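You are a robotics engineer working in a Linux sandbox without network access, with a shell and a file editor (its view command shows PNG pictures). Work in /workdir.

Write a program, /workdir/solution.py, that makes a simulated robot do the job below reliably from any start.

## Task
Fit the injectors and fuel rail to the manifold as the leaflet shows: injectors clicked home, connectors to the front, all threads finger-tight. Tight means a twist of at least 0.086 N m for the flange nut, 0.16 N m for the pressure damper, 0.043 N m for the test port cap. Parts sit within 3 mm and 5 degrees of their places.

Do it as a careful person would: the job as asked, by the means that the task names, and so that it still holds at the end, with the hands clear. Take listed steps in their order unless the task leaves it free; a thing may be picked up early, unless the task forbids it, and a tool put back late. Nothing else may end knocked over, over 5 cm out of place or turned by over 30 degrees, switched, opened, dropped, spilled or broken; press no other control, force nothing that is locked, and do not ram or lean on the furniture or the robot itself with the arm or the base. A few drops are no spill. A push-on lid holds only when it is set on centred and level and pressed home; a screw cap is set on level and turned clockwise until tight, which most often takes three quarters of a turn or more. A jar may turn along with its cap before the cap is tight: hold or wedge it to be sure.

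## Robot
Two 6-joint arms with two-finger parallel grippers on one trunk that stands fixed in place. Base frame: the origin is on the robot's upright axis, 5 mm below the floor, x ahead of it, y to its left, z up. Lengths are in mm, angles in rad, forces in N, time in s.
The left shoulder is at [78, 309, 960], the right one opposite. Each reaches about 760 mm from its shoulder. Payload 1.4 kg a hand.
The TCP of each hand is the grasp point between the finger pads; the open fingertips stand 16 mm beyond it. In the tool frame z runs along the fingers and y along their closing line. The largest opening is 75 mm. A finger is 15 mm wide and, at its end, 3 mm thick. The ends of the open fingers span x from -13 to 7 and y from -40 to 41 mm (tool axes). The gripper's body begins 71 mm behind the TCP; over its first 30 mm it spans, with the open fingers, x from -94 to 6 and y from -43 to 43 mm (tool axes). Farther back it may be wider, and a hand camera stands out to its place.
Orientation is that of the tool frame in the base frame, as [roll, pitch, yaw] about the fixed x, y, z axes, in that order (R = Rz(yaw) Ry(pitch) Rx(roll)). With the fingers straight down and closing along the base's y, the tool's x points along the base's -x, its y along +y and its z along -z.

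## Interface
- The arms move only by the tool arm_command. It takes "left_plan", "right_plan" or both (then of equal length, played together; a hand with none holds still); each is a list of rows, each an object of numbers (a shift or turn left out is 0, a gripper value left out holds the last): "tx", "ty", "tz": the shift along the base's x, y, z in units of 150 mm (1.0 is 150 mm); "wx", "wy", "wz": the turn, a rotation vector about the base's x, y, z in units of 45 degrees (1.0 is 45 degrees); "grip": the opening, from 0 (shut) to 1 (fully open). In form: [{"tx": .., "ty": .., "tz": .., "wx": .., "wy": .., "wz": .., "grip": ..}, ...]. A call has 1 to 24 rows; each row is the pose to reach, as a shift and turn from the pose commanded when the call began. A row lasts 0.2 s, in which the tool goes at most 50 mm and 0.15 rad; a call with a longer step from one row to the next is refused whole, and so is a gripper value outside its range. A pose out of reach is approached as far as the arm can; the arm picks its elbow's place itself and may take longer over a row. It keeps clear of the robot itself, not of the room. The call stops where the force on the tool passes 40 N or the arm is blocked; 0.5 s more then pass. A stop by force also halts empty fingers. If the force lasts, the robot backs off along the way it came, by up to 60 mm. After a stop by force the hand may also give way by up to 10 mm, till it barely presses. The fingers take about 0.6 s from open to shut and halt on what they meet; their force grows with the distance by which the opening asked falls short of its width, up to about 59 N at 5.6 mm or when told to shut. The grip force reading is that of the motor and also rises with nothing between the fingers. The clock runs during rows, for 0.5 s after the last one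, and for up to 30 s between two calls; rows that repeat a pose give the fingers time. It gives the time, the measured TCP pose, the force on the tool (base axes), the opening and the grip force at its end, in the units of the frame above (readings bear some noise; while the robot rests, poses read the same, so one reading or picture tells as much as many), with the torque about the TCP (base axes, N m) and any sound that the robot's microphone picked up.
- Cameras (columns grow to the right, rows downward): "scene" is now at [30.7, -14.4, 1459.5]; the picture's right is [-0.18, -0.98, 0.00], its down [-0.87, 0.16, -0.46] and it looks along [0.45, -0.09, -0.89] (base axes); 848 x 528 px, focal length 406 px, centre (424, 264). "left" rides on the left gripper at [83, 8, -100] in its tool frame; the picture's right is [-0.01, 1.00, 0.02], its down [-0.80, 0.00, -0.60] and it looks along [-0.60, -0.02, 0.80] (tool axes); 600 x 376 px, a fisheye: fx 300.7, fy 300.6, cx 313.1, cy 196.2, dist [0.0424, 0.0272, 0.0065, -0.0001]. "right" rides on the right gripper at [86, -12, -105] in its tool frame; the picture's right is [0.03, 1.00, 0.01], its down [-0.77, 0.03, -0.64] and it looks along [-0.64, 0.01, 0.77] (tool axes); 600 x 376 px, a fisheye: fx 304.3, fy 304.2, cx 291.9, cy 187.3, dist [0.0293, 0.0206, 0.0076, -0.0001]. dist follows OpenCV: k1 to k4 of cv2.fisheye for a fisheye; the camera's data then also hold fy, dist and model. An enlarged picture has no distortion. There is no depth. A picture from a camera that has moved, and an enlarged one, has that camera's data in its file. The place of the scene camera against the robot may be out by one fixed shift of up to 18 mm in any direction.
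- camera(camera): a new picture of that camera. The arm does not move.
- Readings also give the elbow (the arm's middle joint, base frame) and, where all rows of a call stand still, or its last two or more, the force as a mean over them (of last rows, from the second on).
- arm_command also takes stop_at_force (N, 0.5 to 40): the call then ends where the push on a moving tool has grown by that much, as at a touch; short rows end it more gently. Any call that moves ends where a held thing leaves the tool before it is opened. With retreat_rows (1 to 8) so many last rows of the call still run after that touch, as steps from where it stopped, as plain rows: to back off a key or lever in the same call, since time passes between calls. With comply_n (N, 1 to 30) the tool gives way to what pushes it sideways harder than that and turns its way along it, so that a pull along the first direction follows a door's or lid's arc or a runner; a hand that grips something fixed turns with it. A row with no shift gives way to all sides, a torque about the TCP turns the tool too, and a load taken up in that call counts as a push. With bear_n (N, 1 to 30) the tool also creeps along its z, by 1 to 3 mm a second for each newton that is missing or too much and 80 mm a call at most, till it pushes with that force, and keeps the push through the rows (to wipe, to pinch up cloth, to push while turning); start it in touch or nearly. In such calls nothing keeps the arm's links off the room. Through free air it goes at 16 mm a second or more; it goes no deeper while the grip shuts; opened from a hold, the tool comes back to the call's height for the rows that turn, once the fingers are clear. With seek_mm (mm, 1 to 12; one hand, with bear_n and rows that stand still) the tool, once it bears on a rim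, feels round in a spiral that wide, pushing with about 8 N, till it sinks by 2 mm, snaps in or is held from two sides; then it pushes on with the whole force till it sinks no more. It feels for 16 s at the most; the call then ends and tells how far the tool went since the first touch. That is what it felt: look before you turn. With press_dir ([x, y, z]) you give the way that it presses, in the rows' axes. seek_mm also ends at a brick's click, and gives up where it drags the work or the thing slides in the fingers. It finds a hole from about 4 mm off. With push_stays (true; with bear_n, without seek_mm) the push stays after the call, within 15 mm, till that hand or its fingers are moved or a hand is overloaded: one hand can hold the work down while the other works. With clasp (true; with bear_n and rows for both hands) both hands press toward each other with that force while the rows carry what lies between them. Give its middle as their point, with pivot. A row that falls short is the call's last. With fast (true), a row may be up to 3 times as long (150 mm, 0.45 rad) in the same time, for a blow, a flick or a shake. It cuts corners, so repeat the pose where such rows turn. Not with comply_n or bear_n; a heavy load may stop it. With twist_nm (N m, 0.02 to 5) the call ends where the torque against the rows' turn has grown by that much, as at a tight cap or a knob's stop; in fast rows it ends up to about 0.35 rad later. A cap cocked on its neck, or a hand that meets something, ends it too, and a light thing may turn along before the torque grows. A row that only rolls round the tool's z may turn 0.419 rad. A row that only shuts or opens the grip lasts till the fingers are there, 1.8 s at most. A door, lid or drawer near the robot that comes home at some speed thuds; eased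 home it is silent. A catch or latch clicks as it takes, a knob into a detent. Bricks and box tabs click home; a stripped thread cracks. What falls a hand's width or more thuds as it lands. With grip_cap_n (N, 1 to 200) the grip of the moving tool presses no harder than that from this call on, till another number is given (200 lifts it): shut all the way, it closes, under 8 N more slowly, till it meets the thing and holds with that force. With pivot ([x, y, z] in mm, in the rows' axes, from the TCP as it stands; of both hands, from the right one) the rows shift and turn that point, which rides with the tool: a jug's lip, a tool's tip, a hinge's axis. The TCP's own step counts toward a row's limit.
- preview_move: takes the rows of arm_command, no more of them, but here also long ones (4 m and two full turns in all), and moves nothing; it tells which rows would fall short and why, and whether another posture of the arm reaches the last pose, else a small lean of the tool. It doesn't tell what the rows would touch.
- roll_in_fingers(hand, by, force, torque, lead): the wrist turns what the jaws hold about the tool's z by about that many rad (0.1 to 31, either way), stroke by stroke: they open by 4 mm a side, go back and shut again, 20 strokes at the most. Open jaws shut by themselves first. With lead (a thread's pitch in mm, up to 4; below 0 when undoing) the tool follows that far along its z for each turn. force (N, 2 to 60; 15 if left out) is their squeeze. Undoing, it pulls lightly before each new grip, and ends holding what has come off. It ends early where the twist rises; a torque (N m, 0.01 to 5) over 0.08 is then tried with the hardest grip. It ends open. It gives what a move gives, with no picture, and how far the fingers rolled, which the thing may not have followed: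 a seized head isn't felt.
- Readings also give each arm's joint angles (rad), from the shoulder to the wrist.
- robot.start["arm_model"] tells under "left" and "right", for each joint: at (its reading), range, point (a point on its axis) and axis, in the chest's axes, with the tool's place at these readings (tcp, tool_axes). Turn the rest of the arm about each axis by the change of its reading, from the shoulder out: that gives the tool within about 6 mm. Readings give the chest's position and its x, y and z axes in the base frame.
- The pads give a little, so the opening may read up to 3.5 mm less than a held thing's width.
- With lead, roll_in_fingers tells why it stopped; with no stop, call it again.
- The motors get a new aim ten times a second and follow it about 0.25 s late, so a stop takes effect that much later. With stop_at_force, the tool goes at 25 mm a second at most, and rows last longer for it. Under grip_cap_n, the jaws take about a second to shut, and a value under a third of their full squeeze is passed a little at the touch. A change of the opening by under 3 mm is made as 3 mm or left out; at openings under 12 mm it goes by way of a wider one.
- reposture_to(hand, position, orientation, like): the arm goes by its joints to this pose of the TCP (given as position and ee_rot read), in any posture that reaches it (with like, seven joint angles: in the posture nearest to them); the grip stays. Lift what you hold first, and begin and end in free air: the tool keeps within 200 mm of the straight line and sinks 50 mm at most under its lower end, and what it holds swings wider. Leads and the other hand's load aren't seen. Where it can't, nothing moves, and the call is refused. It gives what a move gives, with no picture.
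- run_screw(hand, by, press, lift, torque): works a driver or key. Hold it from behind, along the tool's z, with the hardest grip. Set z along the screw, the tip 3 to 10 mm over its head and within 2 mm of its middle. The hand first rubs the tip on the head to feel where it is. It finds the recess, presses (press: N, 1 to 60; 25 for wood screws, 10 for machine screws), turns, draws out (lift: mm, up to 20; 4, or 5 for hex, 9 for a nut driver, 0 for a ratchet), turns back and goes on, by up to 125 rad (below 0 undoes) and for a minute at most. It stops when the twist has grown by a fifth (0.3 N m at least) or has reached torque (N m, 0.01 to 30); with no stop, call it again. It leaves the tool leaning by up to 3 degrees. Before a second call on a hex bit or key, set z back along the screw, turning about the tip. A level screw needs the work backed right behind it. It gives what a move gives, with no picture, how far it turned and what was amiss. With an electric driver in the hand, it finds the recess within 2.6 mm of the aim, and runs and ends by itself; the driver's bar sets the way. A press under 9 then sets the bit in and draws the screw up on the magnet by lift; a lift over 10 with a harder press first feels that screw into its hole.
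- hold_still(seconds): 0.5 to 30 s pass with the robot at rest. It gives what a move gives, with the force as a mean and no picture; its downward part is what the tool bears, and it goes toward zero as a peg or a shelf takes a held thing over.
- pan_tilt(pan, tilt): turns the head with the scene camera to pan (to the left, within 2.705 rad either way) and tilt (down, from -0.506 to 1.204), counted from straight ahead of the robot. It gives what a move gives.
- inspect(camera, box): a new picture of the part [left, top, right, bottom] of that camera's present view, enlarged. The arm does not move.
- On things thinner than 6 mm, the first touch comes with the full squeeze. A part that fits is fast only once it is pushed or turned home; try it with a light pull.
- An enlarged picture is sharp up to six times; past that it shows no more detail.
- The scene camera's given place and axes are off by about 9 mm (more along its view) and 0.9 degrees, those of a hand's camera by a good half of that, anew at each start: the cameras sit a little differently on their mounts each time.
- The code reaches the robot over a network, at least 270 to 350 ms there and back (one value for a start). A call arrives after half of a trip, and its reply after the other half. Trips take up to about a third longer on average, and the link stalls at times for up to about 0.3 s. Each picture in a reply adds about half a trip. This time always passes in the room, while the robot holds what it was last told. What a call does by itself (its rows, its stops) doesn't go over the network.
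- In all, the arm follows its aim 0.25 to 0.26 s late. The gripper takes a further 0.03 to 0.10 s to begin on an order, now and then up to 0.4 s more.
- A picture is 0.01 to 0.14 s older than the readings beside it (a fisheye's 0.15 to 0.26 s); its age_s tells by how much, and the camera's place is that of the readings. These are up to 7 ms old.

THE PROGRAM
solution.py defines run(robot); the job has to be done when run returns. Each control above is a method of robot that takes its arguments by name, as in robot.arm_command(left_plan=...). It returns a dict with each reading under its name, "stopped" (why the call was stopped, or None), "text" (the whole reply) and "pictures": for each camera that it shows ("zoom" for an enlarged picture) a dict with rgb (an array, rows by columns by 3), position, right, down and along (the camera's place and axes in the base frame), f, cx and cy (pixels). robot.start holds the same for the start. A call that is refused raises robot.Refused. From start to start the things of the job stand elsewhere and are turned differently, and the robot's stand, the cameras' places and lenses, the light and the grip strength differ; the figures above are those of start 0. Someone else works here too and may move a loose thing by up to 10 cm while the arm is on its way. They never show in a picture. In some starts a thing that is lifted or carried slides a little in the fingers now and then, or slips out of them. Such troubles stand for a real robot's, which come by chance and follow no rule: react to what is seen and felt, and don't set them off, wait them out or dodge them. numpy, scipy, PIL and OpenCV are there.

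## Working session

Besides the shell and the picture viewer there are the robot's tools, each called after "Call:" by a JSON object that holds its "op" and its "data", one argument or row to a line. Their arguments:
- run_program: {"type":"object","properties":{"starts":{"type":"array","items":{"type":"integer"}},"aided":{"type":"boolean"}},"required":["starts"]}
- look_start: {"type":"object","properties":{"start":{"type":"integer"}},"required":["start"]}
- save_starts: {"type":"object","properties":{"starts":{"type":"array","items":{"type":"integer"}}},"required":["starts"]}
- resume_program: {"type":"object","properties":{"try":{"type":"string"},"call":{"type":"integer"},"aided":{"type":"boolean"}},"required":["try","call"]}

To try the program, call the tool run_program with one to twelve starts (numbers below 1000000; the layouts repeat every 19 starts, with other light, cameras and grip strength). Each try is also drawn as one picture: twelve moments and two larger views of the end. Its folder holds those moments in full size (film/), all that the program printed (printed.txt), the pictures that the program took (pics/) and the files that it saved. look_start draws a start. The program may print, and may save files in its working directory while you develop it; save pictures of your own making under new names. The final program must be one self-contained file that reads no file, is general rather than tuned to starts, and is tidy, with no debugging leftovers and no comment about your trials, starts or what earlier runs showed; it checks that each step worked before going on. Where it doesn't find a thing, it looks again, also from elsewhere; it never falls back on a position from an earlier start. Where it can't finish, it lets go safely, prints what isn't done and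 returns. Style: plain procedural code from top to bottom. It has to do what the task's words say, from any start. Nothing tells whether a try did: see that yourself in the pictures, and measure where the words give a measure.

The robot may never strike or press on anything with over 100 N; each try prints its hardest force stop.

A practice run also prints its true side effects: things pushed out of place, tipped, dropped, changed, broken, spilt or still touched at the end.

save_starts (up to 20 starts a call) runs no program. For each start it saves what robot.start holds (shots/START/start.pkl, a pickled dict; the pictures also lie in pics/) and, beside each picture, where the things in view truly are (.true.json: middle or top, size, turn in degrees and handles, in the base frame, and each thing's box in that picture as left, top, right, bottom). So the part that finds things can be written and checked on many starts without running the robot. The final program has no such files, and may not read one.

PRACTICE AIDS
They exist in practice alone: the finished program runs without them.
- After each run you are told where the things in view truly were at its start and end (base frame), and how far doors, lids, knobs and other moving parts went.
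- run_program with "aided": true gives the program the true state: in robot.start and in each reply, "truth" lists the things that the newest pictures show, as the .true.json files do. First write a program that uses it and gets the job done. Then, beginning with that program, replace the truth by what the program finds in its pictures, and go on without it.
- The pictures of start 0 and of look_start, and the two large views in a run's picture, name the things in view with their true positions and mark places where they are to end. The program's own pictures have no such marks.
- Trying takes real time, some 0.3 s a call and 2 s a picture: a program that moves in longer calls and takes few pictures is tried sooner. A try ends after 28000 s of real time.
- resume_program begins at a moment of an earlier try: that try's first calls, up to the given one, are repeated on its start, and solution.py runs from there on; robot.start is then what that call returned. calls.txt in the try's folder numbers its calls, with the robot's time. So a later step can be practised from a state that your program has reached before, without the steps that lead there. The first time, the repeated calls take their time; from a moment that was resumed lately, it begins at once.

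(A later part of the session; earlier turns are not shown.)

View /workdir/pics/v.png

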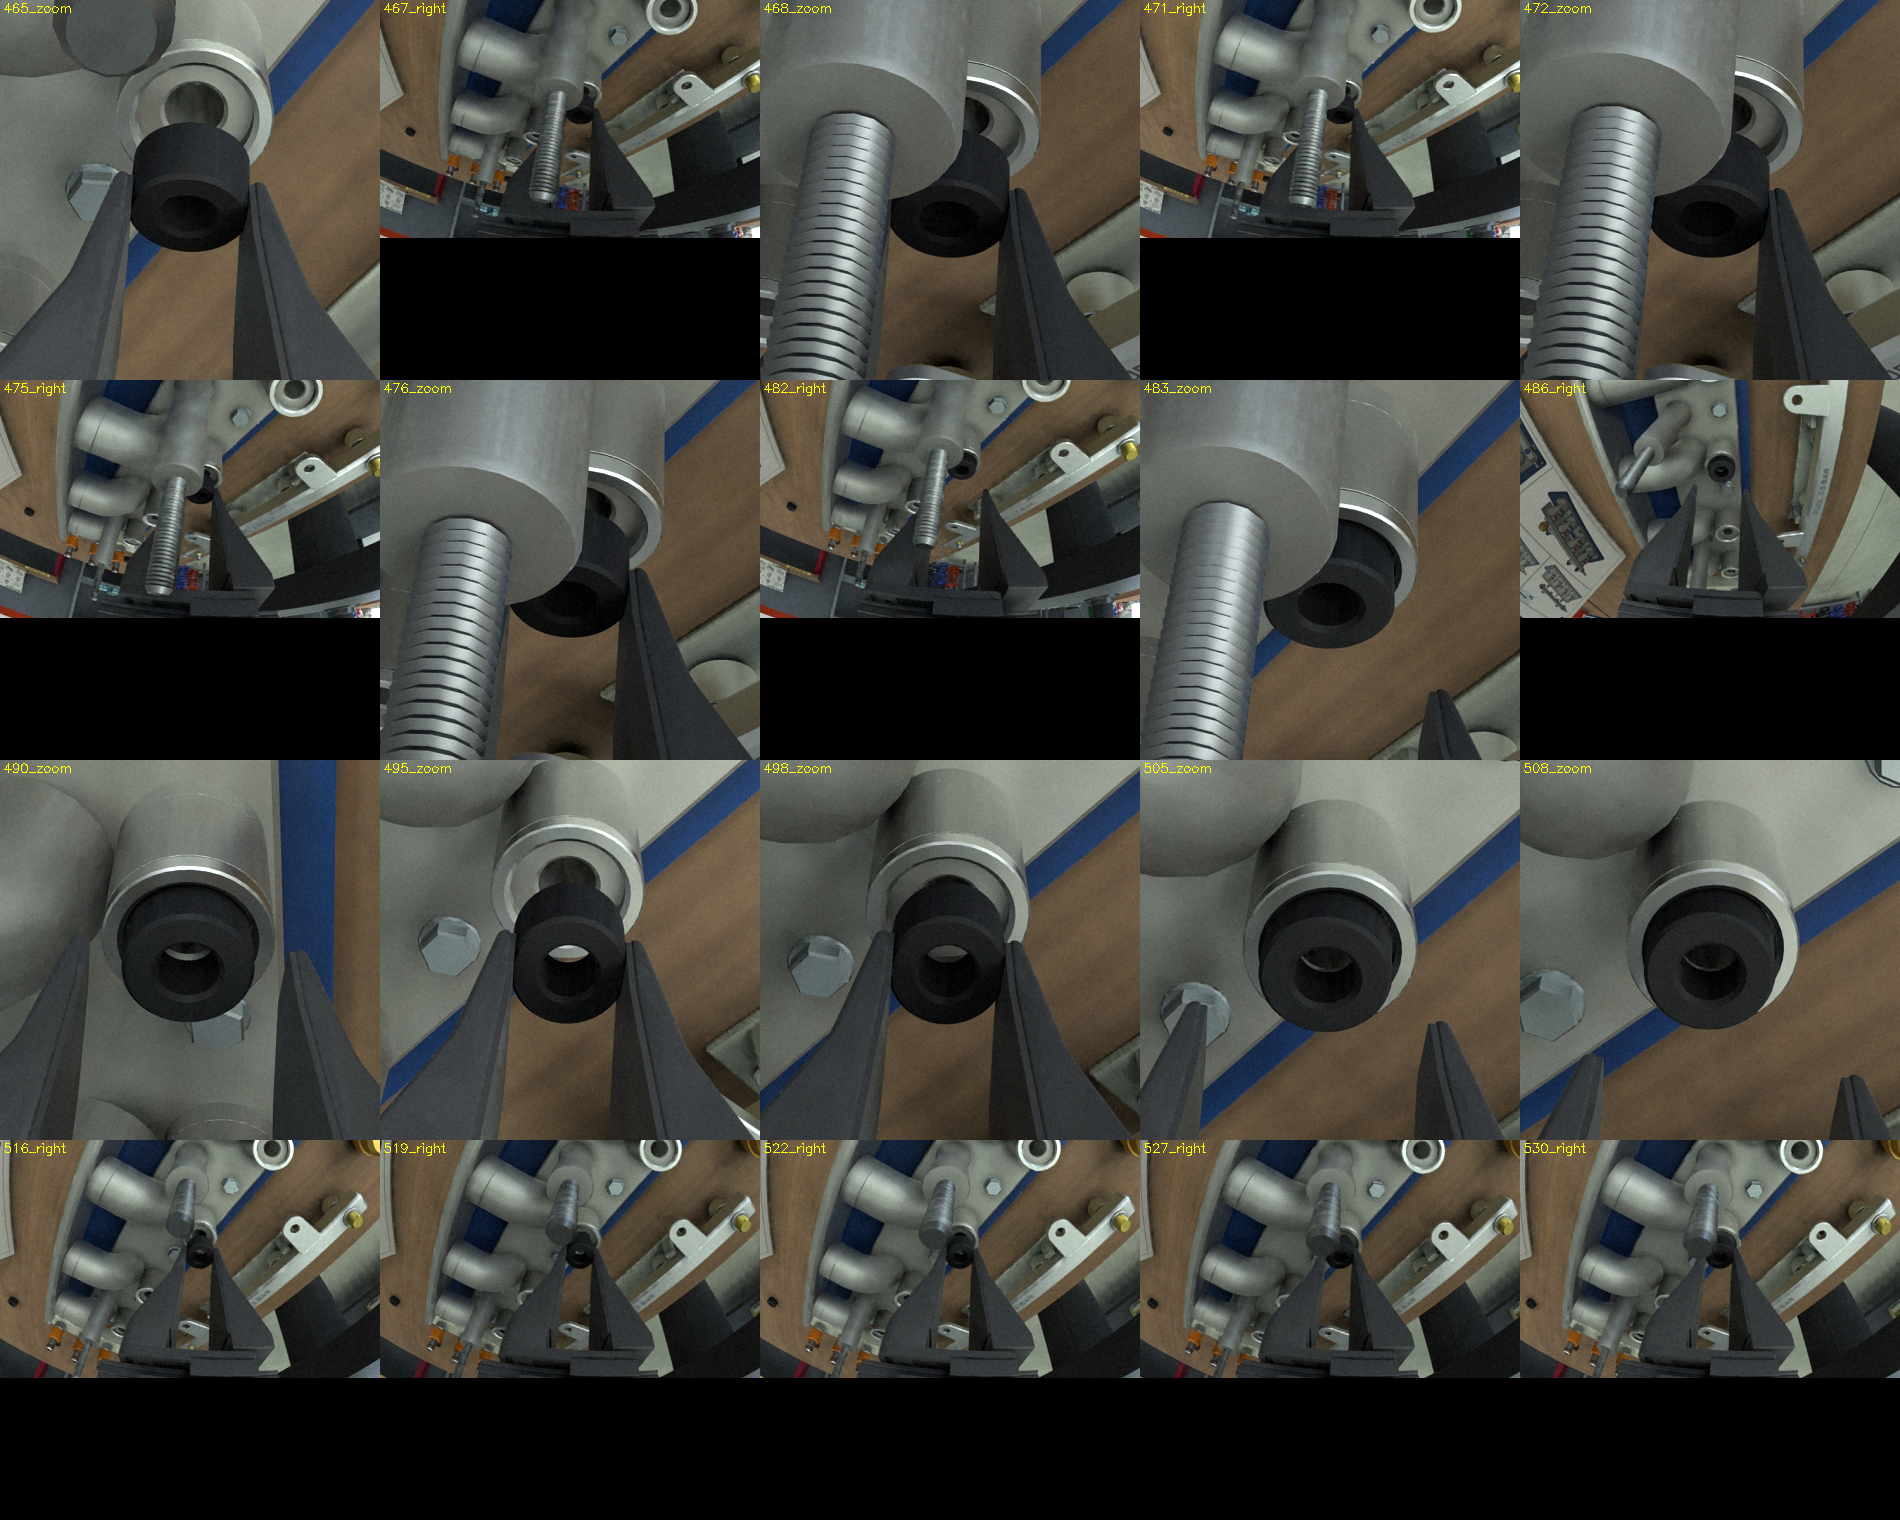

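```bash
cd /workdir && ls && wc -l src/* && cat mk.sh fin.sh lg.sh tr.sh
```

```text
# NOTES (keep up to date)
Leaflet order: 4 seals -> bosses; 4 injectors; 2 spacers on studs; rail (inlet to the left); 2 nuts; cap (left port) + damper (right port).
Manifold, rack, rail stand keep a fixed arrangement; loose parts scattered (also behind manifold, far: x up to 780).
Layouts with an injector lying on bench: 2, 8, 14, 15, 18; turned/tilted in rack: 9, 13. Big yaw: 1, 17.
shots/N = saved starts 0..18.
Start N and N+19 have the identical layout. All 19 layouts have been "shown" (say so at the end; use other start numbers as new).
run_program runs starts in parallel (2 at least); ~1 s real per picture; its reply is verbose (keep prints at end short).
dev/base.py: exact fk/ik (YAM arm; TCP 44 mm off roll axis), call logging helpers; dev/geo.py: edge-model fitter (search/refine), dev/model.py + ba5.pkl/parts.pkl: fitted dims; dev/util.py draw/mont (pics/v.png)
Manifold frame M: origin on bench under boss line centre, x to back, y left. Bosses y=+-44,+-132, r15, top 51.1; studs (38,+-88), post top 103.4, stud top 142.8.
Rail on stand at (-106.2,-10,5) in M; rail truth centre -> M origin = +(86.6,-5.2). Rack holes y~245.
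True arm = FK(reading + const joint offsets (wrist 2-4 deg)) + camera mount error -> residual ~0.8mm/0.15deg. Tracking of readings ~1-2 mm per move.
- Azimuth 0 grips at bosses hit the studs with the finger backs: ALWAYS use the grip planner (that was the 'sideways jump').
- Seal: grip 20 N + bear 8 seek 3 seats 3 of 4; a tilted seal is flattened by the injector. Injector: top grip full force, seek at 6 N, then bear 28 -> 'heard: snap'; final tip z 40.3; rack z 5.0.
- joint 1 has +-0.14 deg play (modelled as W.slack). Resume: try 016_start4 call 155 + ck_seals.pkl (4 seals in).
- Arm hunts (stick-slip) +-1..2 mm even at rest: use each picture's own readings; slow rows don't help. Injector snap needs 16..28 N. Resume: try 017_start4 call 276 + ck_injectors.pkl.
0:020_start0:65 1:021_start1:47 2:021_start2:61 3:021_start3:63 4:021_start4:59 5:021_start5:64 6:021_start6:63 7:021_start7:63 8:021_start8:60 9:021_start9:62 10:022_start10:63 11:022_start11:63 12:022_start12:59 13:022_start13:63 14:022_start14:63 15:022_start15:64 16:022_start16:60 17:022_start17:60 18:022_start18:62 
__pycache__
data
dev
fin.sh
lg.sh
mk.sh
pics
runs
shots
solution.py
src
src_ctx3
src_ctx4
src_ctx5
src_ctx6
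start0
tr.sh
  107 src/10_head.py
  136 src/20_shapes.py
  220 src/30_fit.py
  205 src/40_arm.py
  200 src/50_move.py
  161 src/60_see.py
  205 src/65_find.py
  210 src/70_plan.py
  279 src/80_handle.py
  178 src/85_fit.py
   29 src/90_run.py
 1930 total
#!/bin/bash
# development build: src + debugging helpers + the given python statements
cd /workdir && (cat src/[1-9]*.py dev/dbg.py dev/dbg_run.py; for a in "$@"; do if [ -f "$a" ]; then cat "$a"; else echo "$a"; fi; done) > solution.py && python -m py_compile solution.py && wc -l solution.py
#!/bin/bash
# final build: src without the DEBUG lines
cd /workdir && cat src/[1-9]*.py | grep -v "^ *DEBUG(" > solution.py && python -m py_compile solution.py && wc -l solution.py && ! grep -n DEBUG solution.py
#!/bin/bash
# lg.sh run from to [grep -v pattern]
awk -v a=$2 -v b=$3 '{ if (match($0,/\[[0-9]+\]/)) n=substr($0,RSTART+1,RLENGTH-2)+0; if (n>=a && n<=b) print }' runs/$1/log.txt | grep -v "stops so far" | grep -Ev "${4:-zzzz}" | sed -E 's/ +/ /g; s/\[ /[/g; s/ \]/]/g; s/ tq \[[^]]*\]//; s/; the commanded pose is now the measured one//; s/([0-9]\.[0-9])[0-9]+([] ])/\1\2/g' | cut -c1-190
#!/bin/bash
# tr.sh RUNPREFIX : troubles of each start
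for d in runs/$1*; do n=${d##*start}; echo "== $n (layout $((n % 19))) $(grep RESULT $d/log.txt | cut -d' ' -f3-)"; grep -E "TROUBLE|FAILED|Giving" $d/log.txt | sed -E "s/TROUBLE //; s/'//g; s/:[0-9]+//g; s/\[(fit_part|fetch_early), /[/" | uniq -f1 -c | sed -E 's/^ +1 //; s/^ +//' | cut -c1-150; done
```

```bash
cd /workdir && cat src/10_head* src/20_shapes* src/30_fit*
```

```text
"""Fits the seals, injectors, spacers, fuel rail, nuts, cap and damper to the manifold.

Lengths are in mm. Places are given in the bench frame: its origin is on the bench under the middle
of the row of bosses, x points to the back of the manifold, y to the left and z up.
"""
from types import SimpleNamespace

import cv2
import numpy as np
from numpy.linalg import inv, norm
from scipy.sparse import csr_matrix
from scipy.sparse.csgraph import dijkstra
from scipy.spatial import ConvexHull, KDTree
from scipy.spatial.transform import Rotation

DEG = np.pi / 180
UP = np.array([0, 0, 1.0])
SIDE = {'left': 1, 'right': -1}
W = SimpleNamespace()  # all that the program knows of the robot and the bench


class Trouble(Exception):
    """A step that did not work."""


# ---------------------------------------------------------------- frames

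def unit(v):
    v = np.asarray(v, float)
    return v / (norm(v, axis=-1, keepdims=True) + 1e-12)


def about(axis, angle):
    """The turn about a coordinate axis by an angle, or by each of an array of angles."""
    i, j = (axis + 1) % 3, (axis + 2) % 3
    R = np.zeros(np.shape(angle) + (3, 3))
    R[..., axis, axis] = 1
    R[..., i, i] = R[..., j, j] = np.cos(angle)
    R[..., j, i] = np.sin(angle)
    R[..., i, j] = -R[..., j, i]
    return R


def rx(angle):
    return about(0, angle)


def ry(angle):
    return about(1, angle)


def rz(angle):
    return about(2, angle)


def frame(p=(0, 0, 0), R=np.eye(3)):
    T = np.zeros(np.broadcast_shapes(np.shape(p)[:-1], np.shape(R)[:-2]) + (4, 4))
    T[..., :3, :3], T[..., :3, 3], T[..., 3, 3] = R, p, 1
    return T


def apply(T, P):
    """Points carried by a frame, or by each of an array of frames."""
    P = np.asarray(P, float)
    return P @ np.swapaxes(T[..., :3, :3], -1, -2) + (T[..., :3, 3] if P.ndim == 1 else T[..., None, :3, 3])


def twist(x, pivot=np.zeros(3)):
    """The motion that shifts pivot by x[:3] and turns about it by x[3:]."""
    R = Rotation.from_rotvec(x[3:]).as_matrix()
    return frame(pivot + np.asarray(x[:3]) - R @ pivot, R)


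def untwist(T, pivot=np.zeros(3)):
    return np.r_[apply(T, pivot) - pivot, Rotation.from_matrix(T[:3, :3]).as_rotvec()]


def gap(A, B):
    """Shift and turn that take frame A to frame B."""
    return untwist(B @ inv(A), A[:3, 3])


def raised(T, height):
    return frame(UP * height) @ T


def backed(T, by):
    return T @ frame((0, 0, -by))


def withdrawn(T, by):
    """A tool's frame, moved halfway between straight up and back along its fingers."""
    return frame(unit(UP - T[..., :3, 2]) * by) @ T


def lean_of(T):
    return np.arccos(np.clip(T[2, 2], -1, 1)) / DEG


def wrap(angle, period=2 * np.pi):
    return (angle + period / 2) % period - period / 2


def heading(v):
    return np.arctan2(v[1], v[0])


# ---------------------------------------------------------------- shapes: edges to be seen, and convex solids that hide them

def hull(points):
    points = np.reshape(points, (-1, 3))
    planes = ConvexHull(points, qhull_options='QJ').equations
    planes = planes[np.unique(np.round(planes[:, :3], 2) + 0.0, axis=0, return_index=True)[1]]
    middle = (points.min(0) + points.max(0)) / 2
    return planes, middle, norm(points - middle, axis=1).max()


def loft(rings, seen=True):
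    """The shape through a stack of rings. An edge is its two ends and the normals of its two faces."""
    rings = np.array(rings, float)
    r = np.concatenate([rings[:1] * 0 + rings[0].mean(0), rings, rings[:1] * 0 + rings[-1].mean(0)])
    after = np.roll(r, -1, 1)
    face = unit(np.cross(after[1:] - r[:-1], r[1:] - after[:-1]))
    around = np.stack([r[1:-1], after[1:-1], face[:-1], face[1:]], 2)
    along = np.stack([r[1:-2], r[2:-1], np.roll(face, 1, 1)[1:-1], face[1:-1]], 2)
    edges = np.concatenate([around.reshape(-1, 4, 3), along.reshape(-1, 4, 3)])
    few = rings[:, ::max(1, rings.shape[1] // 12)]
    solids = [hull(few[k:k + 2]) for k in range(len(rings) - 1) if norm(rings[k + 1].mean(0) - rings[k].mean(0)) > 1.2]
    return {'edges': edges if seen else edges[:0], 'solids': solids}


def lathe(profile, x=0, y=0, n=36, turn=0):
    """An upright round or n-sided shape, from pairs of radius and height."""
    a = turn + np.arange(n) * 2 * np.pi / n
    return loft([np.c_[x + r * np.cos(a), y + r * np.sin(a), z + 0 * a] for r, z in profile])


def slab(x0, x1, y0, y1, levels, corner=0.0, seen=True):
    """A box with round corners, from pairs of inset and height."""
    centres = [(x1 - corner, y1 - corner), (x0 + corner, y1 - corner), (x0 + corner, y0 + corner), (x1 - corner, y0 + corner)]
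    steps = np.linspace(0, 1, 6) if corner else [0.5]
    rings = []
    for inset, z in levels:
        r = corner - inset if corner else -inset * 2 ** 0.5
        rings.append([(x + r * np.cos((k + s) * np.pi / 2), y + r * np.sin((k + s) * np.pi / 2), z)
                      for k, (x, y) in enumerate(centres) for s in steps])
    return loft(rings, seen)


def join(*shapes):
    return {'edges': np.concatenate([s['edges'] for s in shapes]), 'solids': sum([s['solids'] for s in shapes], [])}


def moved(shape, T):
    edges = shape['edges'] @ T[:3, :3].T
    edges[:, :2] += T[:3, 3]
    back = inv(T)
    return {'edges': edges, 'solids': [(planes @ back, apply(T, middle), size) for planes, middle, size in shape['solids']]}


BOSSES = [132, 44, -44, -132]
BOSS_TOP, BOSS_FLOOR = 51.1, 47.4
STUDS = [(38, 88), (38, -88)]
POST_TOP, STUD_TOP = 103.4, 142.8
RACK_HOLES = [(x, 245) for x in (-50, -4, 42, 88)]
RACK_BOLTS = np.array([(-79, 245), (116, 245)])
RAIL_STAND = (-106.2, -10, 5)
INJECTOR_HOME, RAIL_HOME = 40.3, 99.6
# The parts and their places, in the leaflet's order.
JOB = ([('seal', frame((0, y, BOSS_FLOOR))) for y in BOSSES]
       + [('injector', frame((0, y, INJECTOR_HOME), rz(np.pi))) for y in BOSSES]
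       + [('spacer', frame((x, y, POST_TOP))) for x, y in STUDS]
       + [('rail', frame((0, 0, RAIL_HOME)))]
       + [('nut', frame((x, y, 134.6))) for x, y in STUDS]
       + [('cap', frame((0, 130, 137.9))), ('damper', frame((0, -136, 137.9)))])


def manifold_shape():
    parts = [slab(-30.3, 109, -195.1, 195.1, [(0, 0), (0, 6.8), (0.5, 7.3)], 8.3),
             slab(-18, 58, -172, 172, [(0, 7.3), (0, 16.5), (1.6, 18.1)], 14.2),
             slab(92, 102.2, -161.3, 161.3, [(0, 23.5), (0, 69.7), (3, 72.8)]),
             slab(-71.3, 108.7, 226.7, 263.2, [(0, 0), (0.2, 23.5)], 5.3),
             slab(-126.5, -85.5, -92.9, 74.1, [(0, 0), (0, 1.8)])]
    a = np.arange(12) * np.pi / 6
    for y in BOSSES:
        parts.append(lathe([(15, 18.1), (15, 50.7), (14.6, BOSS_TOP), (12.2, BOSS_TOP), (11.1, 50.2)], 0, y))
        parts.append(moved(lathe([(15.6, 0), (15.6, 0.3)]), frame((102.2, y, 47.5), ry(np.pi / 2))))
        r = 30 - 18 * np.cos(a)
        runner = [np.c_[57 - r * np.cos(t), y + 18 * np.sin(a), 18 + r * np.sin(t)] for t in np.linspace(0, np.pi / 2, 4)]
        parts.append(loft(runner + [runner[-1] + [35, 0, 0]], seen=False))
    for x, y, z in [(x, y, 7.3) for x in (-18.1, 97.4) for y in (-183, 183)] + [(-2.2, y, 18.1) for y in (-88, 0, 88)]:
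        parts += [lathe([(7.4, z), (7.4, z + 1.3)], x, y, 24), lathe([(6.1, z + 1.3), (6.1, z + 5.2), (5.4, z + 6)], x, y, 6, np.pi / 2)]
    for x, y in STUDS:
        parts += [lathe([(14, 18.1), (10.6, 28.4), (9.9, POST_TOP)], x, y), lathe([(3.9, POST_TOP), (3.9, 141.8), (2.8, STUD_TOP)], x, y, 24)]
    return join(*parts)


def rail_shape():
    """Its origin is in the middle of the row of cups, at their lower rims."""
    def section(y, a, b, c):
        return [(x, y, 24.5 + z) for x, z in [(a, b - c), (a, c - b), (a - c, -b), (c - a, -b), (-a, c - b), (-a, b - c), (c - a, b), (a - c, b)]]
    parts = [loft([section(-158.1, 8, 7, 1.5), section(-155.1, 11, 10, 3), section(155.1, 11, 10, 3), section(158.1, 8, 7, 1.5)])]
    parts += [lathe([(10.9, 0), (10.9, 12.8)], 0, y) for y in BOSSES]
    a = np.linspace(-1.43, 1.43, 13)
    for x, y in STUDS:
        tab = [(11, y - 13.9)] + list(zip(x + 12 * np.cos(a), y + 12 * np.sin(a))) + [(11, y + 13.9)]
        hole = lathe([(4.6, 33.2), (4.6, 33.7)], x, y, 24)
        parts += [loft([[(*p, z) for p in tab] for z in (28.9, 33.7)]), {'edges': hole['edges'][24:48], 'solids': []}]
    parts += [lathe([(9.55, 34.5), (9.55, 37.9)], 0, -136), lathe([(6.85, 37.9), (6.85, 45), (5.5, 46.3)], 0, -136),
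              lathe([(6.4, 34.5), (6.4, 37.1)], 0, 130, 6), lathe([(3.9, 37.1), (3.9, 44.6), (2.9, 45.5)], 0, 130, 24)]
    inlet = join(lathe([(8, 158.1), (8, 164.4)], n=6), lathe([(4, 164.4), (4, 188.4)], n=24))
    return join(*parts, moved(inlet, frame((0, 0, 24.5), rx(-np.pi / 2))))


def finger_shape(opening):
    """Both fingers, in the tool's frame."""
    sections = [(-55, 3.2, 24.2, -80), (-30, 1.8, 13.9, -45.5), (-12.4, 0.7, 6.6, -29.7), (4, 0, 3.8, -16.2), (16, 0, 1.7, -4.7)]
    return join(*[loft([[(x, s * (opening / 2 + y), z) for x, y in [(7, inner), (7, outer), (back, (inner + outer) / 2), (back, inner)][::s]]
                        for z, inner, outer, back in sections]) for s in (-1, 1)])


MANIFOLD = manifold_shape()
LEAFLET = moved(slab(0, 297, -210, 210, [(0, -4), (0, 0)]), frame(UP * 4, ry(-np.pi / 3)))
STAND = slab(-124, -88, -90, 71, [(0, 0), (0, 25)])['solids']
# An injector has its origin at the tip of its nozzle, and its connector points along x.
PLUG_FRAME = frame((0, 0, 35.9), ry(-0.484))
PLUG = moved(join(slab(8, 17.5, -7.9, 7.9, [(0, -4.1), (0, 4.1)]), slab(17.5, 27.6, -7.3, 7.3, [(0, -4.85), (0, 4.85)])), PLUG_FRAME)
PALM = hull([[x, y, z] for x in (9, -94) for y in (-80, 80) for z in (-53, -110)])
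SHAPES = {
    'seal': lathe([(10.45, 0), (10.95, 0.5), (10.95, 11.25), (10.25, 11.95), (6.1, 11.95), (5.2, 11.05)]),
    'spacer': lathe([(9, 0), (9.4, 0.4), (9.4, 24.4), (8.7, 25.1), (5.5, 25.1), (4.5, 24.1)]),
    'cap': lathe([(7.35, 0), (7.35, 15), (6.65, 15.75)]),
    'nut': join(lathe([(8.55, 0), (8.55, 2.15)]), lathe([(7.4, 2.15), (7.4, 9.7), (6.6, 10.5)], n=6), lathe([(4.6, 10.4), (4.6, 10.5)], n=24)),
    'damper': join(lathe([(11.9, 0), (11.9, 13.2)], n=6),
                   lathe([(18, 13.2), (18, 19.8), (19.6, 19.8), (19.6, 23.3), (17.6, 23.8), (17.6, 33.3), (14.1, 37.4)])),
    'injector': join(PLUG, lathe([(3.9, 0), (4.9, 1.5), (4.9, 18.5), (10.4, 18.5), (10.4, 31.7), (10.6, 31.7), (10.6, 50.7), (9, 52.2), (6.25, 52.2),
                                  (6.25, 64.6), (7, 64.6), (7, 67.3), (6.25, 67.3), (6.25, 70.7), (5.1, 72.4), (3, 72.4), (2.9, 72.2)])),
    'rail': rail_shape()}
SIZES = {'seal': (11, 12), 'spacer': (9.4, 25.1), 'cap': (7.4, 15.8), 'nut': (8.7, 10.7), 'damper': (19.6, 37.4),
         'injector': (10.6, 72.4), 'rail': (11, 46.3)}  # radius and height
LOW = ('seal', 'nut', 'cap')


# ---------------------------------------------------------------- fitting shapes to pictures

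def project(pic, P):
    x, y, z = apply(inv(pic['T']), np.atleast_2d(P)).T
    if 'dist' in pic:
        r = np.hypot(x, y) + 1e-9
        t = np.arctan2(r, z)
        s = t * (1 + sum(k * t ** (2 * i + 2) for i, k in enumerate(pic['dist']))) / r
    else:
        s = 1 / np.maximum(z, 1e-3)
    return np.c_[pic['cx'] + pic['f'] * s * x, pic['cy'] + pic.get('fy', pic['f']) * s * y]


def rays(pic, uv):
    x, y = ((np.atleast_2d(uv) - [pic['cx'], pic['cy']]) / [pic['f'], pic.get('fy', pic['f'])]).T
    z = np.ones_like(x)
    if 'dist' in pic:
        t = r = np.hypot(x, y) + 1e-9
        for _ in range(10):
            t = r / (1 + sum(k * t ** (2 * i + 2) for i, k in enumerate(pic['dist'])))
        z = r / np.tan(t)
    return unit(np.c_[x, y, z]) @ pic['T'][:3, :3].T


def inside(pic, uv, margin=4):
    return np.all((uv > margin) & (uv < np.array(pic['rgb'].shape[1::-1]) - 1 - margin), axis=1)


def hidden(P, eye, solids):
    """Which points have a solid between them and the eye."""
    length = norm(eye - P, axis=1)
    way = (eye - P) / length[:, None]
    out = np.zeros(len(P), bool)
    for planes, middle, size in solids:
        to = middle - P
        along = (to * way).sum(1)
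        i = np.flatnonzero(~out & ((to ** 2).sum(1) - along ** 2 < size ** 2) & (along > -size))
        if len(i):
            height = P[i] @ planes[:, :3].T + planes[:, 3] + 0.25
            rate = way[i] @ planes[:, :3].T
            t = -height / np.where(abs(rate) < 1e-9, 1e-9, rate)
            enter = np.maximum(np.where(rate <= -1e-9, t, -1e9).max(1), 0.8)
            out[i] = enter < np.minimum(np.where(rate > -1e-9, t, 1e9).min(1), length[i])
    return out


def shows(pic, P, solids, margin=4):
    """Which points are to be seen in a picture."""
    seen = inside(pic, project(pic, P), margin) & ((P - pic['T'][:3, 3]) @ pic['T'][:3, 2] > 0)
    seen[seen] = ~hidden(P[seen], pic['T'][:3, 3], solids)
    return seen


def outline(shape, pic, blockers=(), spacing=4.0):
    """Points and tangents on those edges of a shape that the picture shows, a few pixels apart."""
    a, b, n1, n2 = shape['edges'].transpose(1, 0, 2)
    eye = pic['T'][:3, 3]
    view = unit(eye - (a + b) / 2)
    f1, f2 = (n1 * view).sum(1), (n2 * view).sum(1)
    i = np.flatnonzero((f1 * f2 < 0) | (((n1 * n2).sum(1) < 0.87) & (np.maximum(f1, f2) > 0)))
    pixels = norm(unit(a[i] - eye) - unit(b[i] - eye), axis=1) * pic['f']
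    ends = np.cumsum(pixels)
    marks = np.arange(spacing / 2, ends[-1] if len(i) else 0, spacing)
    k = np.searchsorted(ends, marks)
    share, i = 1 - (ends[k] - marks) / pixels[k], i[k]
    P = a[i] + share[:, None] * (b[i] - a[i])
    keep = np.flatnonzero(inside(pic, project(pic, P)) & ((P - eye) @ pic['T'][:3, 2] > 5))
    keep = keep[~hidden(P[keep], eye, shape['solids'] + list(blockers))]
    return P[keep], unit(b - a)[i[keep]]


def tones(pic):
    if 'tones' not in pic:
        pic['tones'] = cv2.GaussianBlur(np.log(pic['rgb'].astype(np.float32) + 20), (0, 0), 0.8)
    return pic['tones']


def lookup(image, uv):
    uv = uv.astype(np.float32)
    return cv2.remap(image, uv[..., 0], uv[..., 1], cv2.INTER_LINEAR, borderMode=cv2.BORDER_REPLICATE)


def linearise(pic, P, tangent, pivot):
    """Pixels, edge normals, and the pixels' rates of change with a shift and a turn about pivot."""
    uv = project(pic, P)
    D = np.stack([(project(pic, P + 0.01 * e) - uv) / 0.01 for e in np.eye(3)], 2)
    t = unit(np.einsum('nij,nj->ni', D, tangent))
    return uv, np.c_[-t[:, 1], t[:, 0]], np.concatenate([D, np.cross((P - pivot)[:, None], D)], 2)


def edge_peaks(pic, uv, normal, reach):
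    """Offsets and strengths of the picture's edges across each edge point of a shape."""
    d = np.arange(-reach - 2, reach + 3)
    side = np.c_[normal[:, 1], -normal[:, 0]]
    strips = [lookup(tones(pic), uv[:, None] + d[:, None] * normal[:, None] + s * side[:, None]) for s in (-1.5, 0, 1.5)]
    mean = sum(strips) / 3
    across = norm(mean[:, 2:] - mean[:, :-2], axis=2) / 2
    along = norm(strips[2] - strips[0], axis=2)[:, 2:-2] / 3
    low, mid, high = across[:, :-2], across[:, 1:-1], across[:, 2:]
    peak = (mid > low) & (mid >= high)
    offset = d[2:-2] + peak * (high - low) / (2 * np.maximum(2 * mid - low - high, 1e-6))
    return offset, peak * mid ** 2 / (mid ** 2 + 0.04 ** 2 + 6 * along ** 2)


def refine(shape, T, pics, prior, pivot, blockers=(), x=np.zeros(6)):
    """Fits the pose T of a shape to the edges in pictures. prior is the root of the covariance of its shift and turn about pivot."""
    for width in (3, 2, 1.3, 0.9):
        placed = moved(shape, twist(prior @ x, pivot) @ T)
        found = []
        for pic in pics:
            P, tangent = outline(placed, pic, blockers)
            if len(P):
                uv, normal, rate = linearise(pic, P, tangent, pivot + (prior @ x)[:3])
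                found.append((np.einsum('ni,nij->nj', normal, rate) @ prior, *edge_peaks(pic, uv, normal, int(3 * width + 1))))
        if not found:
            return SimpleNamespace(T=T, quality=0.0, count=0, x=0 * x, spread=prior @ prior.T)
        J, offset, strength = map(np.concatenate, zip(*found))
        step = 0 * x
        for _ in range(8):
            near = strength * np.exp(-0.5 * ((offset - (J @ step)[:, None]) / width) ** 2)
            weight = 1 / (near.sum(1) + 0.25) / (3 * width) ** 2
            normal = J.T @ (J * (weight * near.sum(1))[:, None]) + np.eye(6)
            step = np.linalg.solve(normal, J.T @ (weight * (near * offset).sum(1)) - x)
        x = x + step
    return SimpleNamespace(T=twist(prior @ x, pivot) @ T, quality=near.max(1).mean(), count=len(near), x=x, spread=prior @ inv(normal) @ prior.T)


def edge_maps(pic, shrink):
    """Edge strength in eight directions, in the picture made smaller by shrink."""
    key = ('maps', shrink)
    if key not in pic:
        small = cv2.GaussianBlur(cv2.resize(tones(pic), None, fx=1 / shrink, fy=1 / shrink, interpolation=cv2.INTER_AREA), (0, 0), 0.5)
        gx, gy = cv2.Sobel(small, -1, 1, 0) / 8, cv2.Sobel(small, -1, 0, 1) / 8
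        xx, yy, xy = (gx * gx).sum(2), (gy * gy).sum(2), (gx * gy).sum(2)
        maps = []
        for a in np.arange(8) * np.pi / 8:
            across = xx * np.cos(a) ** 2 + yy * np.sin(a) ** 2 + xy * np.sin(2 * a)
            m = (across / (across + 0.05 ** 2 + 6 * (xx + yy - across))).astype(np.float32)
            maps.append(cv2.GaussianBlur(m, (0, 0), 0.8) - 0.6 * cv2.GaussianBlur(m, (0, 0), 4))
        pic[key] = np.array(maps)
    return pic[key]


def search(shape, T, pics, prior, pivot, blockers=(), tries=3):
    """As refine, from a rough guess: samples poses, narrows them down from coarse to fine and refines the best few."""
    random = np.random.default_rng(0)
    placed, views = moved(shape, T), []
    for pic in pics:
        P, tangent = outline(placed, pic, blockers)
        if len(P) > 5:
            few = random.permutation(len(P))[:100 * tries]
            uv, normal, rate = linearise(pic, P[few], tangent[few], pivot)
            views.append((pic, uv, np.round(heading(normal.T) * 8 / np.pi).astype(int) % 8, rate @ prior))
    if not views:
        return refine(shape, T, pics, prior, pivot, blockers)
    rates = np.concatenate([view[3].reshape(-1, 6) for view in views])
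    power, axes = np.linalg.eigh(2 * rates.T @ rates / len(rates))
    pixels = np.sqrt(np.maximum(power, 1e-9))
    X = random.normal(size=(1000 * tries, 6))
    for shrink in [s for s in (8, 4, 4, 2, 2, 1, 1) if s <= max(1, pixels.max() / 3)]:
        score = -0.004 * (X ** 2).sum(1)
        for pic, uv, turn, rate in views:
            maps = edge_maps(pic, shrink)
            at = (((uv + 0.5).astype(np.float32) + (X @ rate.reshape(-1, 6).T).astype(np.float32).reshape(len(X), -1, 2)) / shrink).astype(int)
            score += maps[turn, np.clip(at[..., 1], 0, maps.shape[1] - 1), np.clip(at[..., 0], 0, maps.shape[2] - 1)].mean(1) / len(views)
        X, kept = X[np.argsort(-score)[:400]], []
        while len(X) and len(kept) < 25:
            kept.append(X[0])
            X = X[norm((X - X[0]) @ axes * pixels, axis=1) > 1.2 * shrink]
        kept = np.array(kept)
        scatter = (random.normal(size=(500 * tries, 6)) * np.minimum(0.7 * shrink / pixels, 0.5)) @ axes.T
        X = np.r_[kept, kept[(random.random(len(scatter)) ** 2 * len(kept)).astype(int)] + scatter]
    starts = [kept[0]]
    for x in kept:
        if len(starts) < tries and norm((np.array(starts) - x) @ axes * pixels, axis=1).min() > 4:
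            starts.append(x)
    return max([refine(shape, T, pics, prior, pivot, blockers, x) for x in starts], key=lambda fit: fit.quality)


def in_line(solids, eye, point, radius):
    """Those solids that may hide something within a radius of a point."""
    def apart(middle):
        along = np.clip((middle - point) @ unit(eye - point), 0, norm(eye - point))
        return norm(middle - point - along * unit(eye - point))
    return [solid for solid in solids if apart(solid[1]) < solid[2] + radius]


def plug_turn(T, pic, blockers):
    """The turn about its axis that takes the connector of an injector at T to where the picture has its edges and its black hood."""
    eye, middle = pic['T'][:3, 3], apply(T, UP * 45)
    scale, blockers = pic['f'] / norm(middle - eye), in_line(blockers, eye, middle, 32)
    shrink = max(1, round(scale / 2))
    maps, turns, scores = edge_maps(pic, shrink), np.arange(-180, 180, 3) * DEG, []
    hood = apply(PLUG_FRAME, [(x, y, z) for x in (19, 22.5, 26) for y in (-6, -2, 2, 6) for z in (-3, 3)])
    for turn in turns:
        pose = T @ frame(R=rz(turn))
        shape = moved({**SHAPES['injector'], 'edges': PLUG['edges']}, pose)
        P, tangent = outline(shape, pic, blockers, scale)
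        uv, normal, _ = linearise(pic, P, tangent, middle)
        u, v = np.minimum((uv + 0.5) / shrink, np.array(maps.shape[:0:-1]) - 1).astype(int).T
        edges = (maps[np.round(heading(normal.T) * 8 / np.pi).astype(int) % 8, v, u] - 0.03).sum()
        P = apply(pose, hood)
        u, v = project(pic, P[shows(pic, P, blockers + shape['solids'][2:])]).round().astype(int).T
        black = np.clip((4.45 - tones(pic)[v, u].max(-1)) / 0.2, -1, 1).sum()
        scores.append(edges + black / 4 - min(3, abs(turn) / (3 * DEG)))
    return turns[np.argmax(scores)]


def fit_kind(kind, T, pic, prior, pivot, blockers, tries=3):
    """As search, for a part of a kind. An injector may be turned any way about its axis."""
    fit = search(SHAPES[kind], T, [pic], prior, pivot, blockers, tries)
    turn = plug_turn(fit.T, pic, blockers) if kind == 'injector' and fit.count else 0
    return search(SHAPES[kind], T @ frame(R=rz(turn)), [pic], prior, pivot, blockers, tries) if abs(turn) > 4 * DEG else fit


def loose(mm, degrees, R=np.eye(3)):
    """A prior of so many mm and degrees along and about the axes R."""
    return np.kron(np.eye(2), R) @ np.diag(np.r_[np.ones(3) * mm, np.ones(3) * degrees * DEG])
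```

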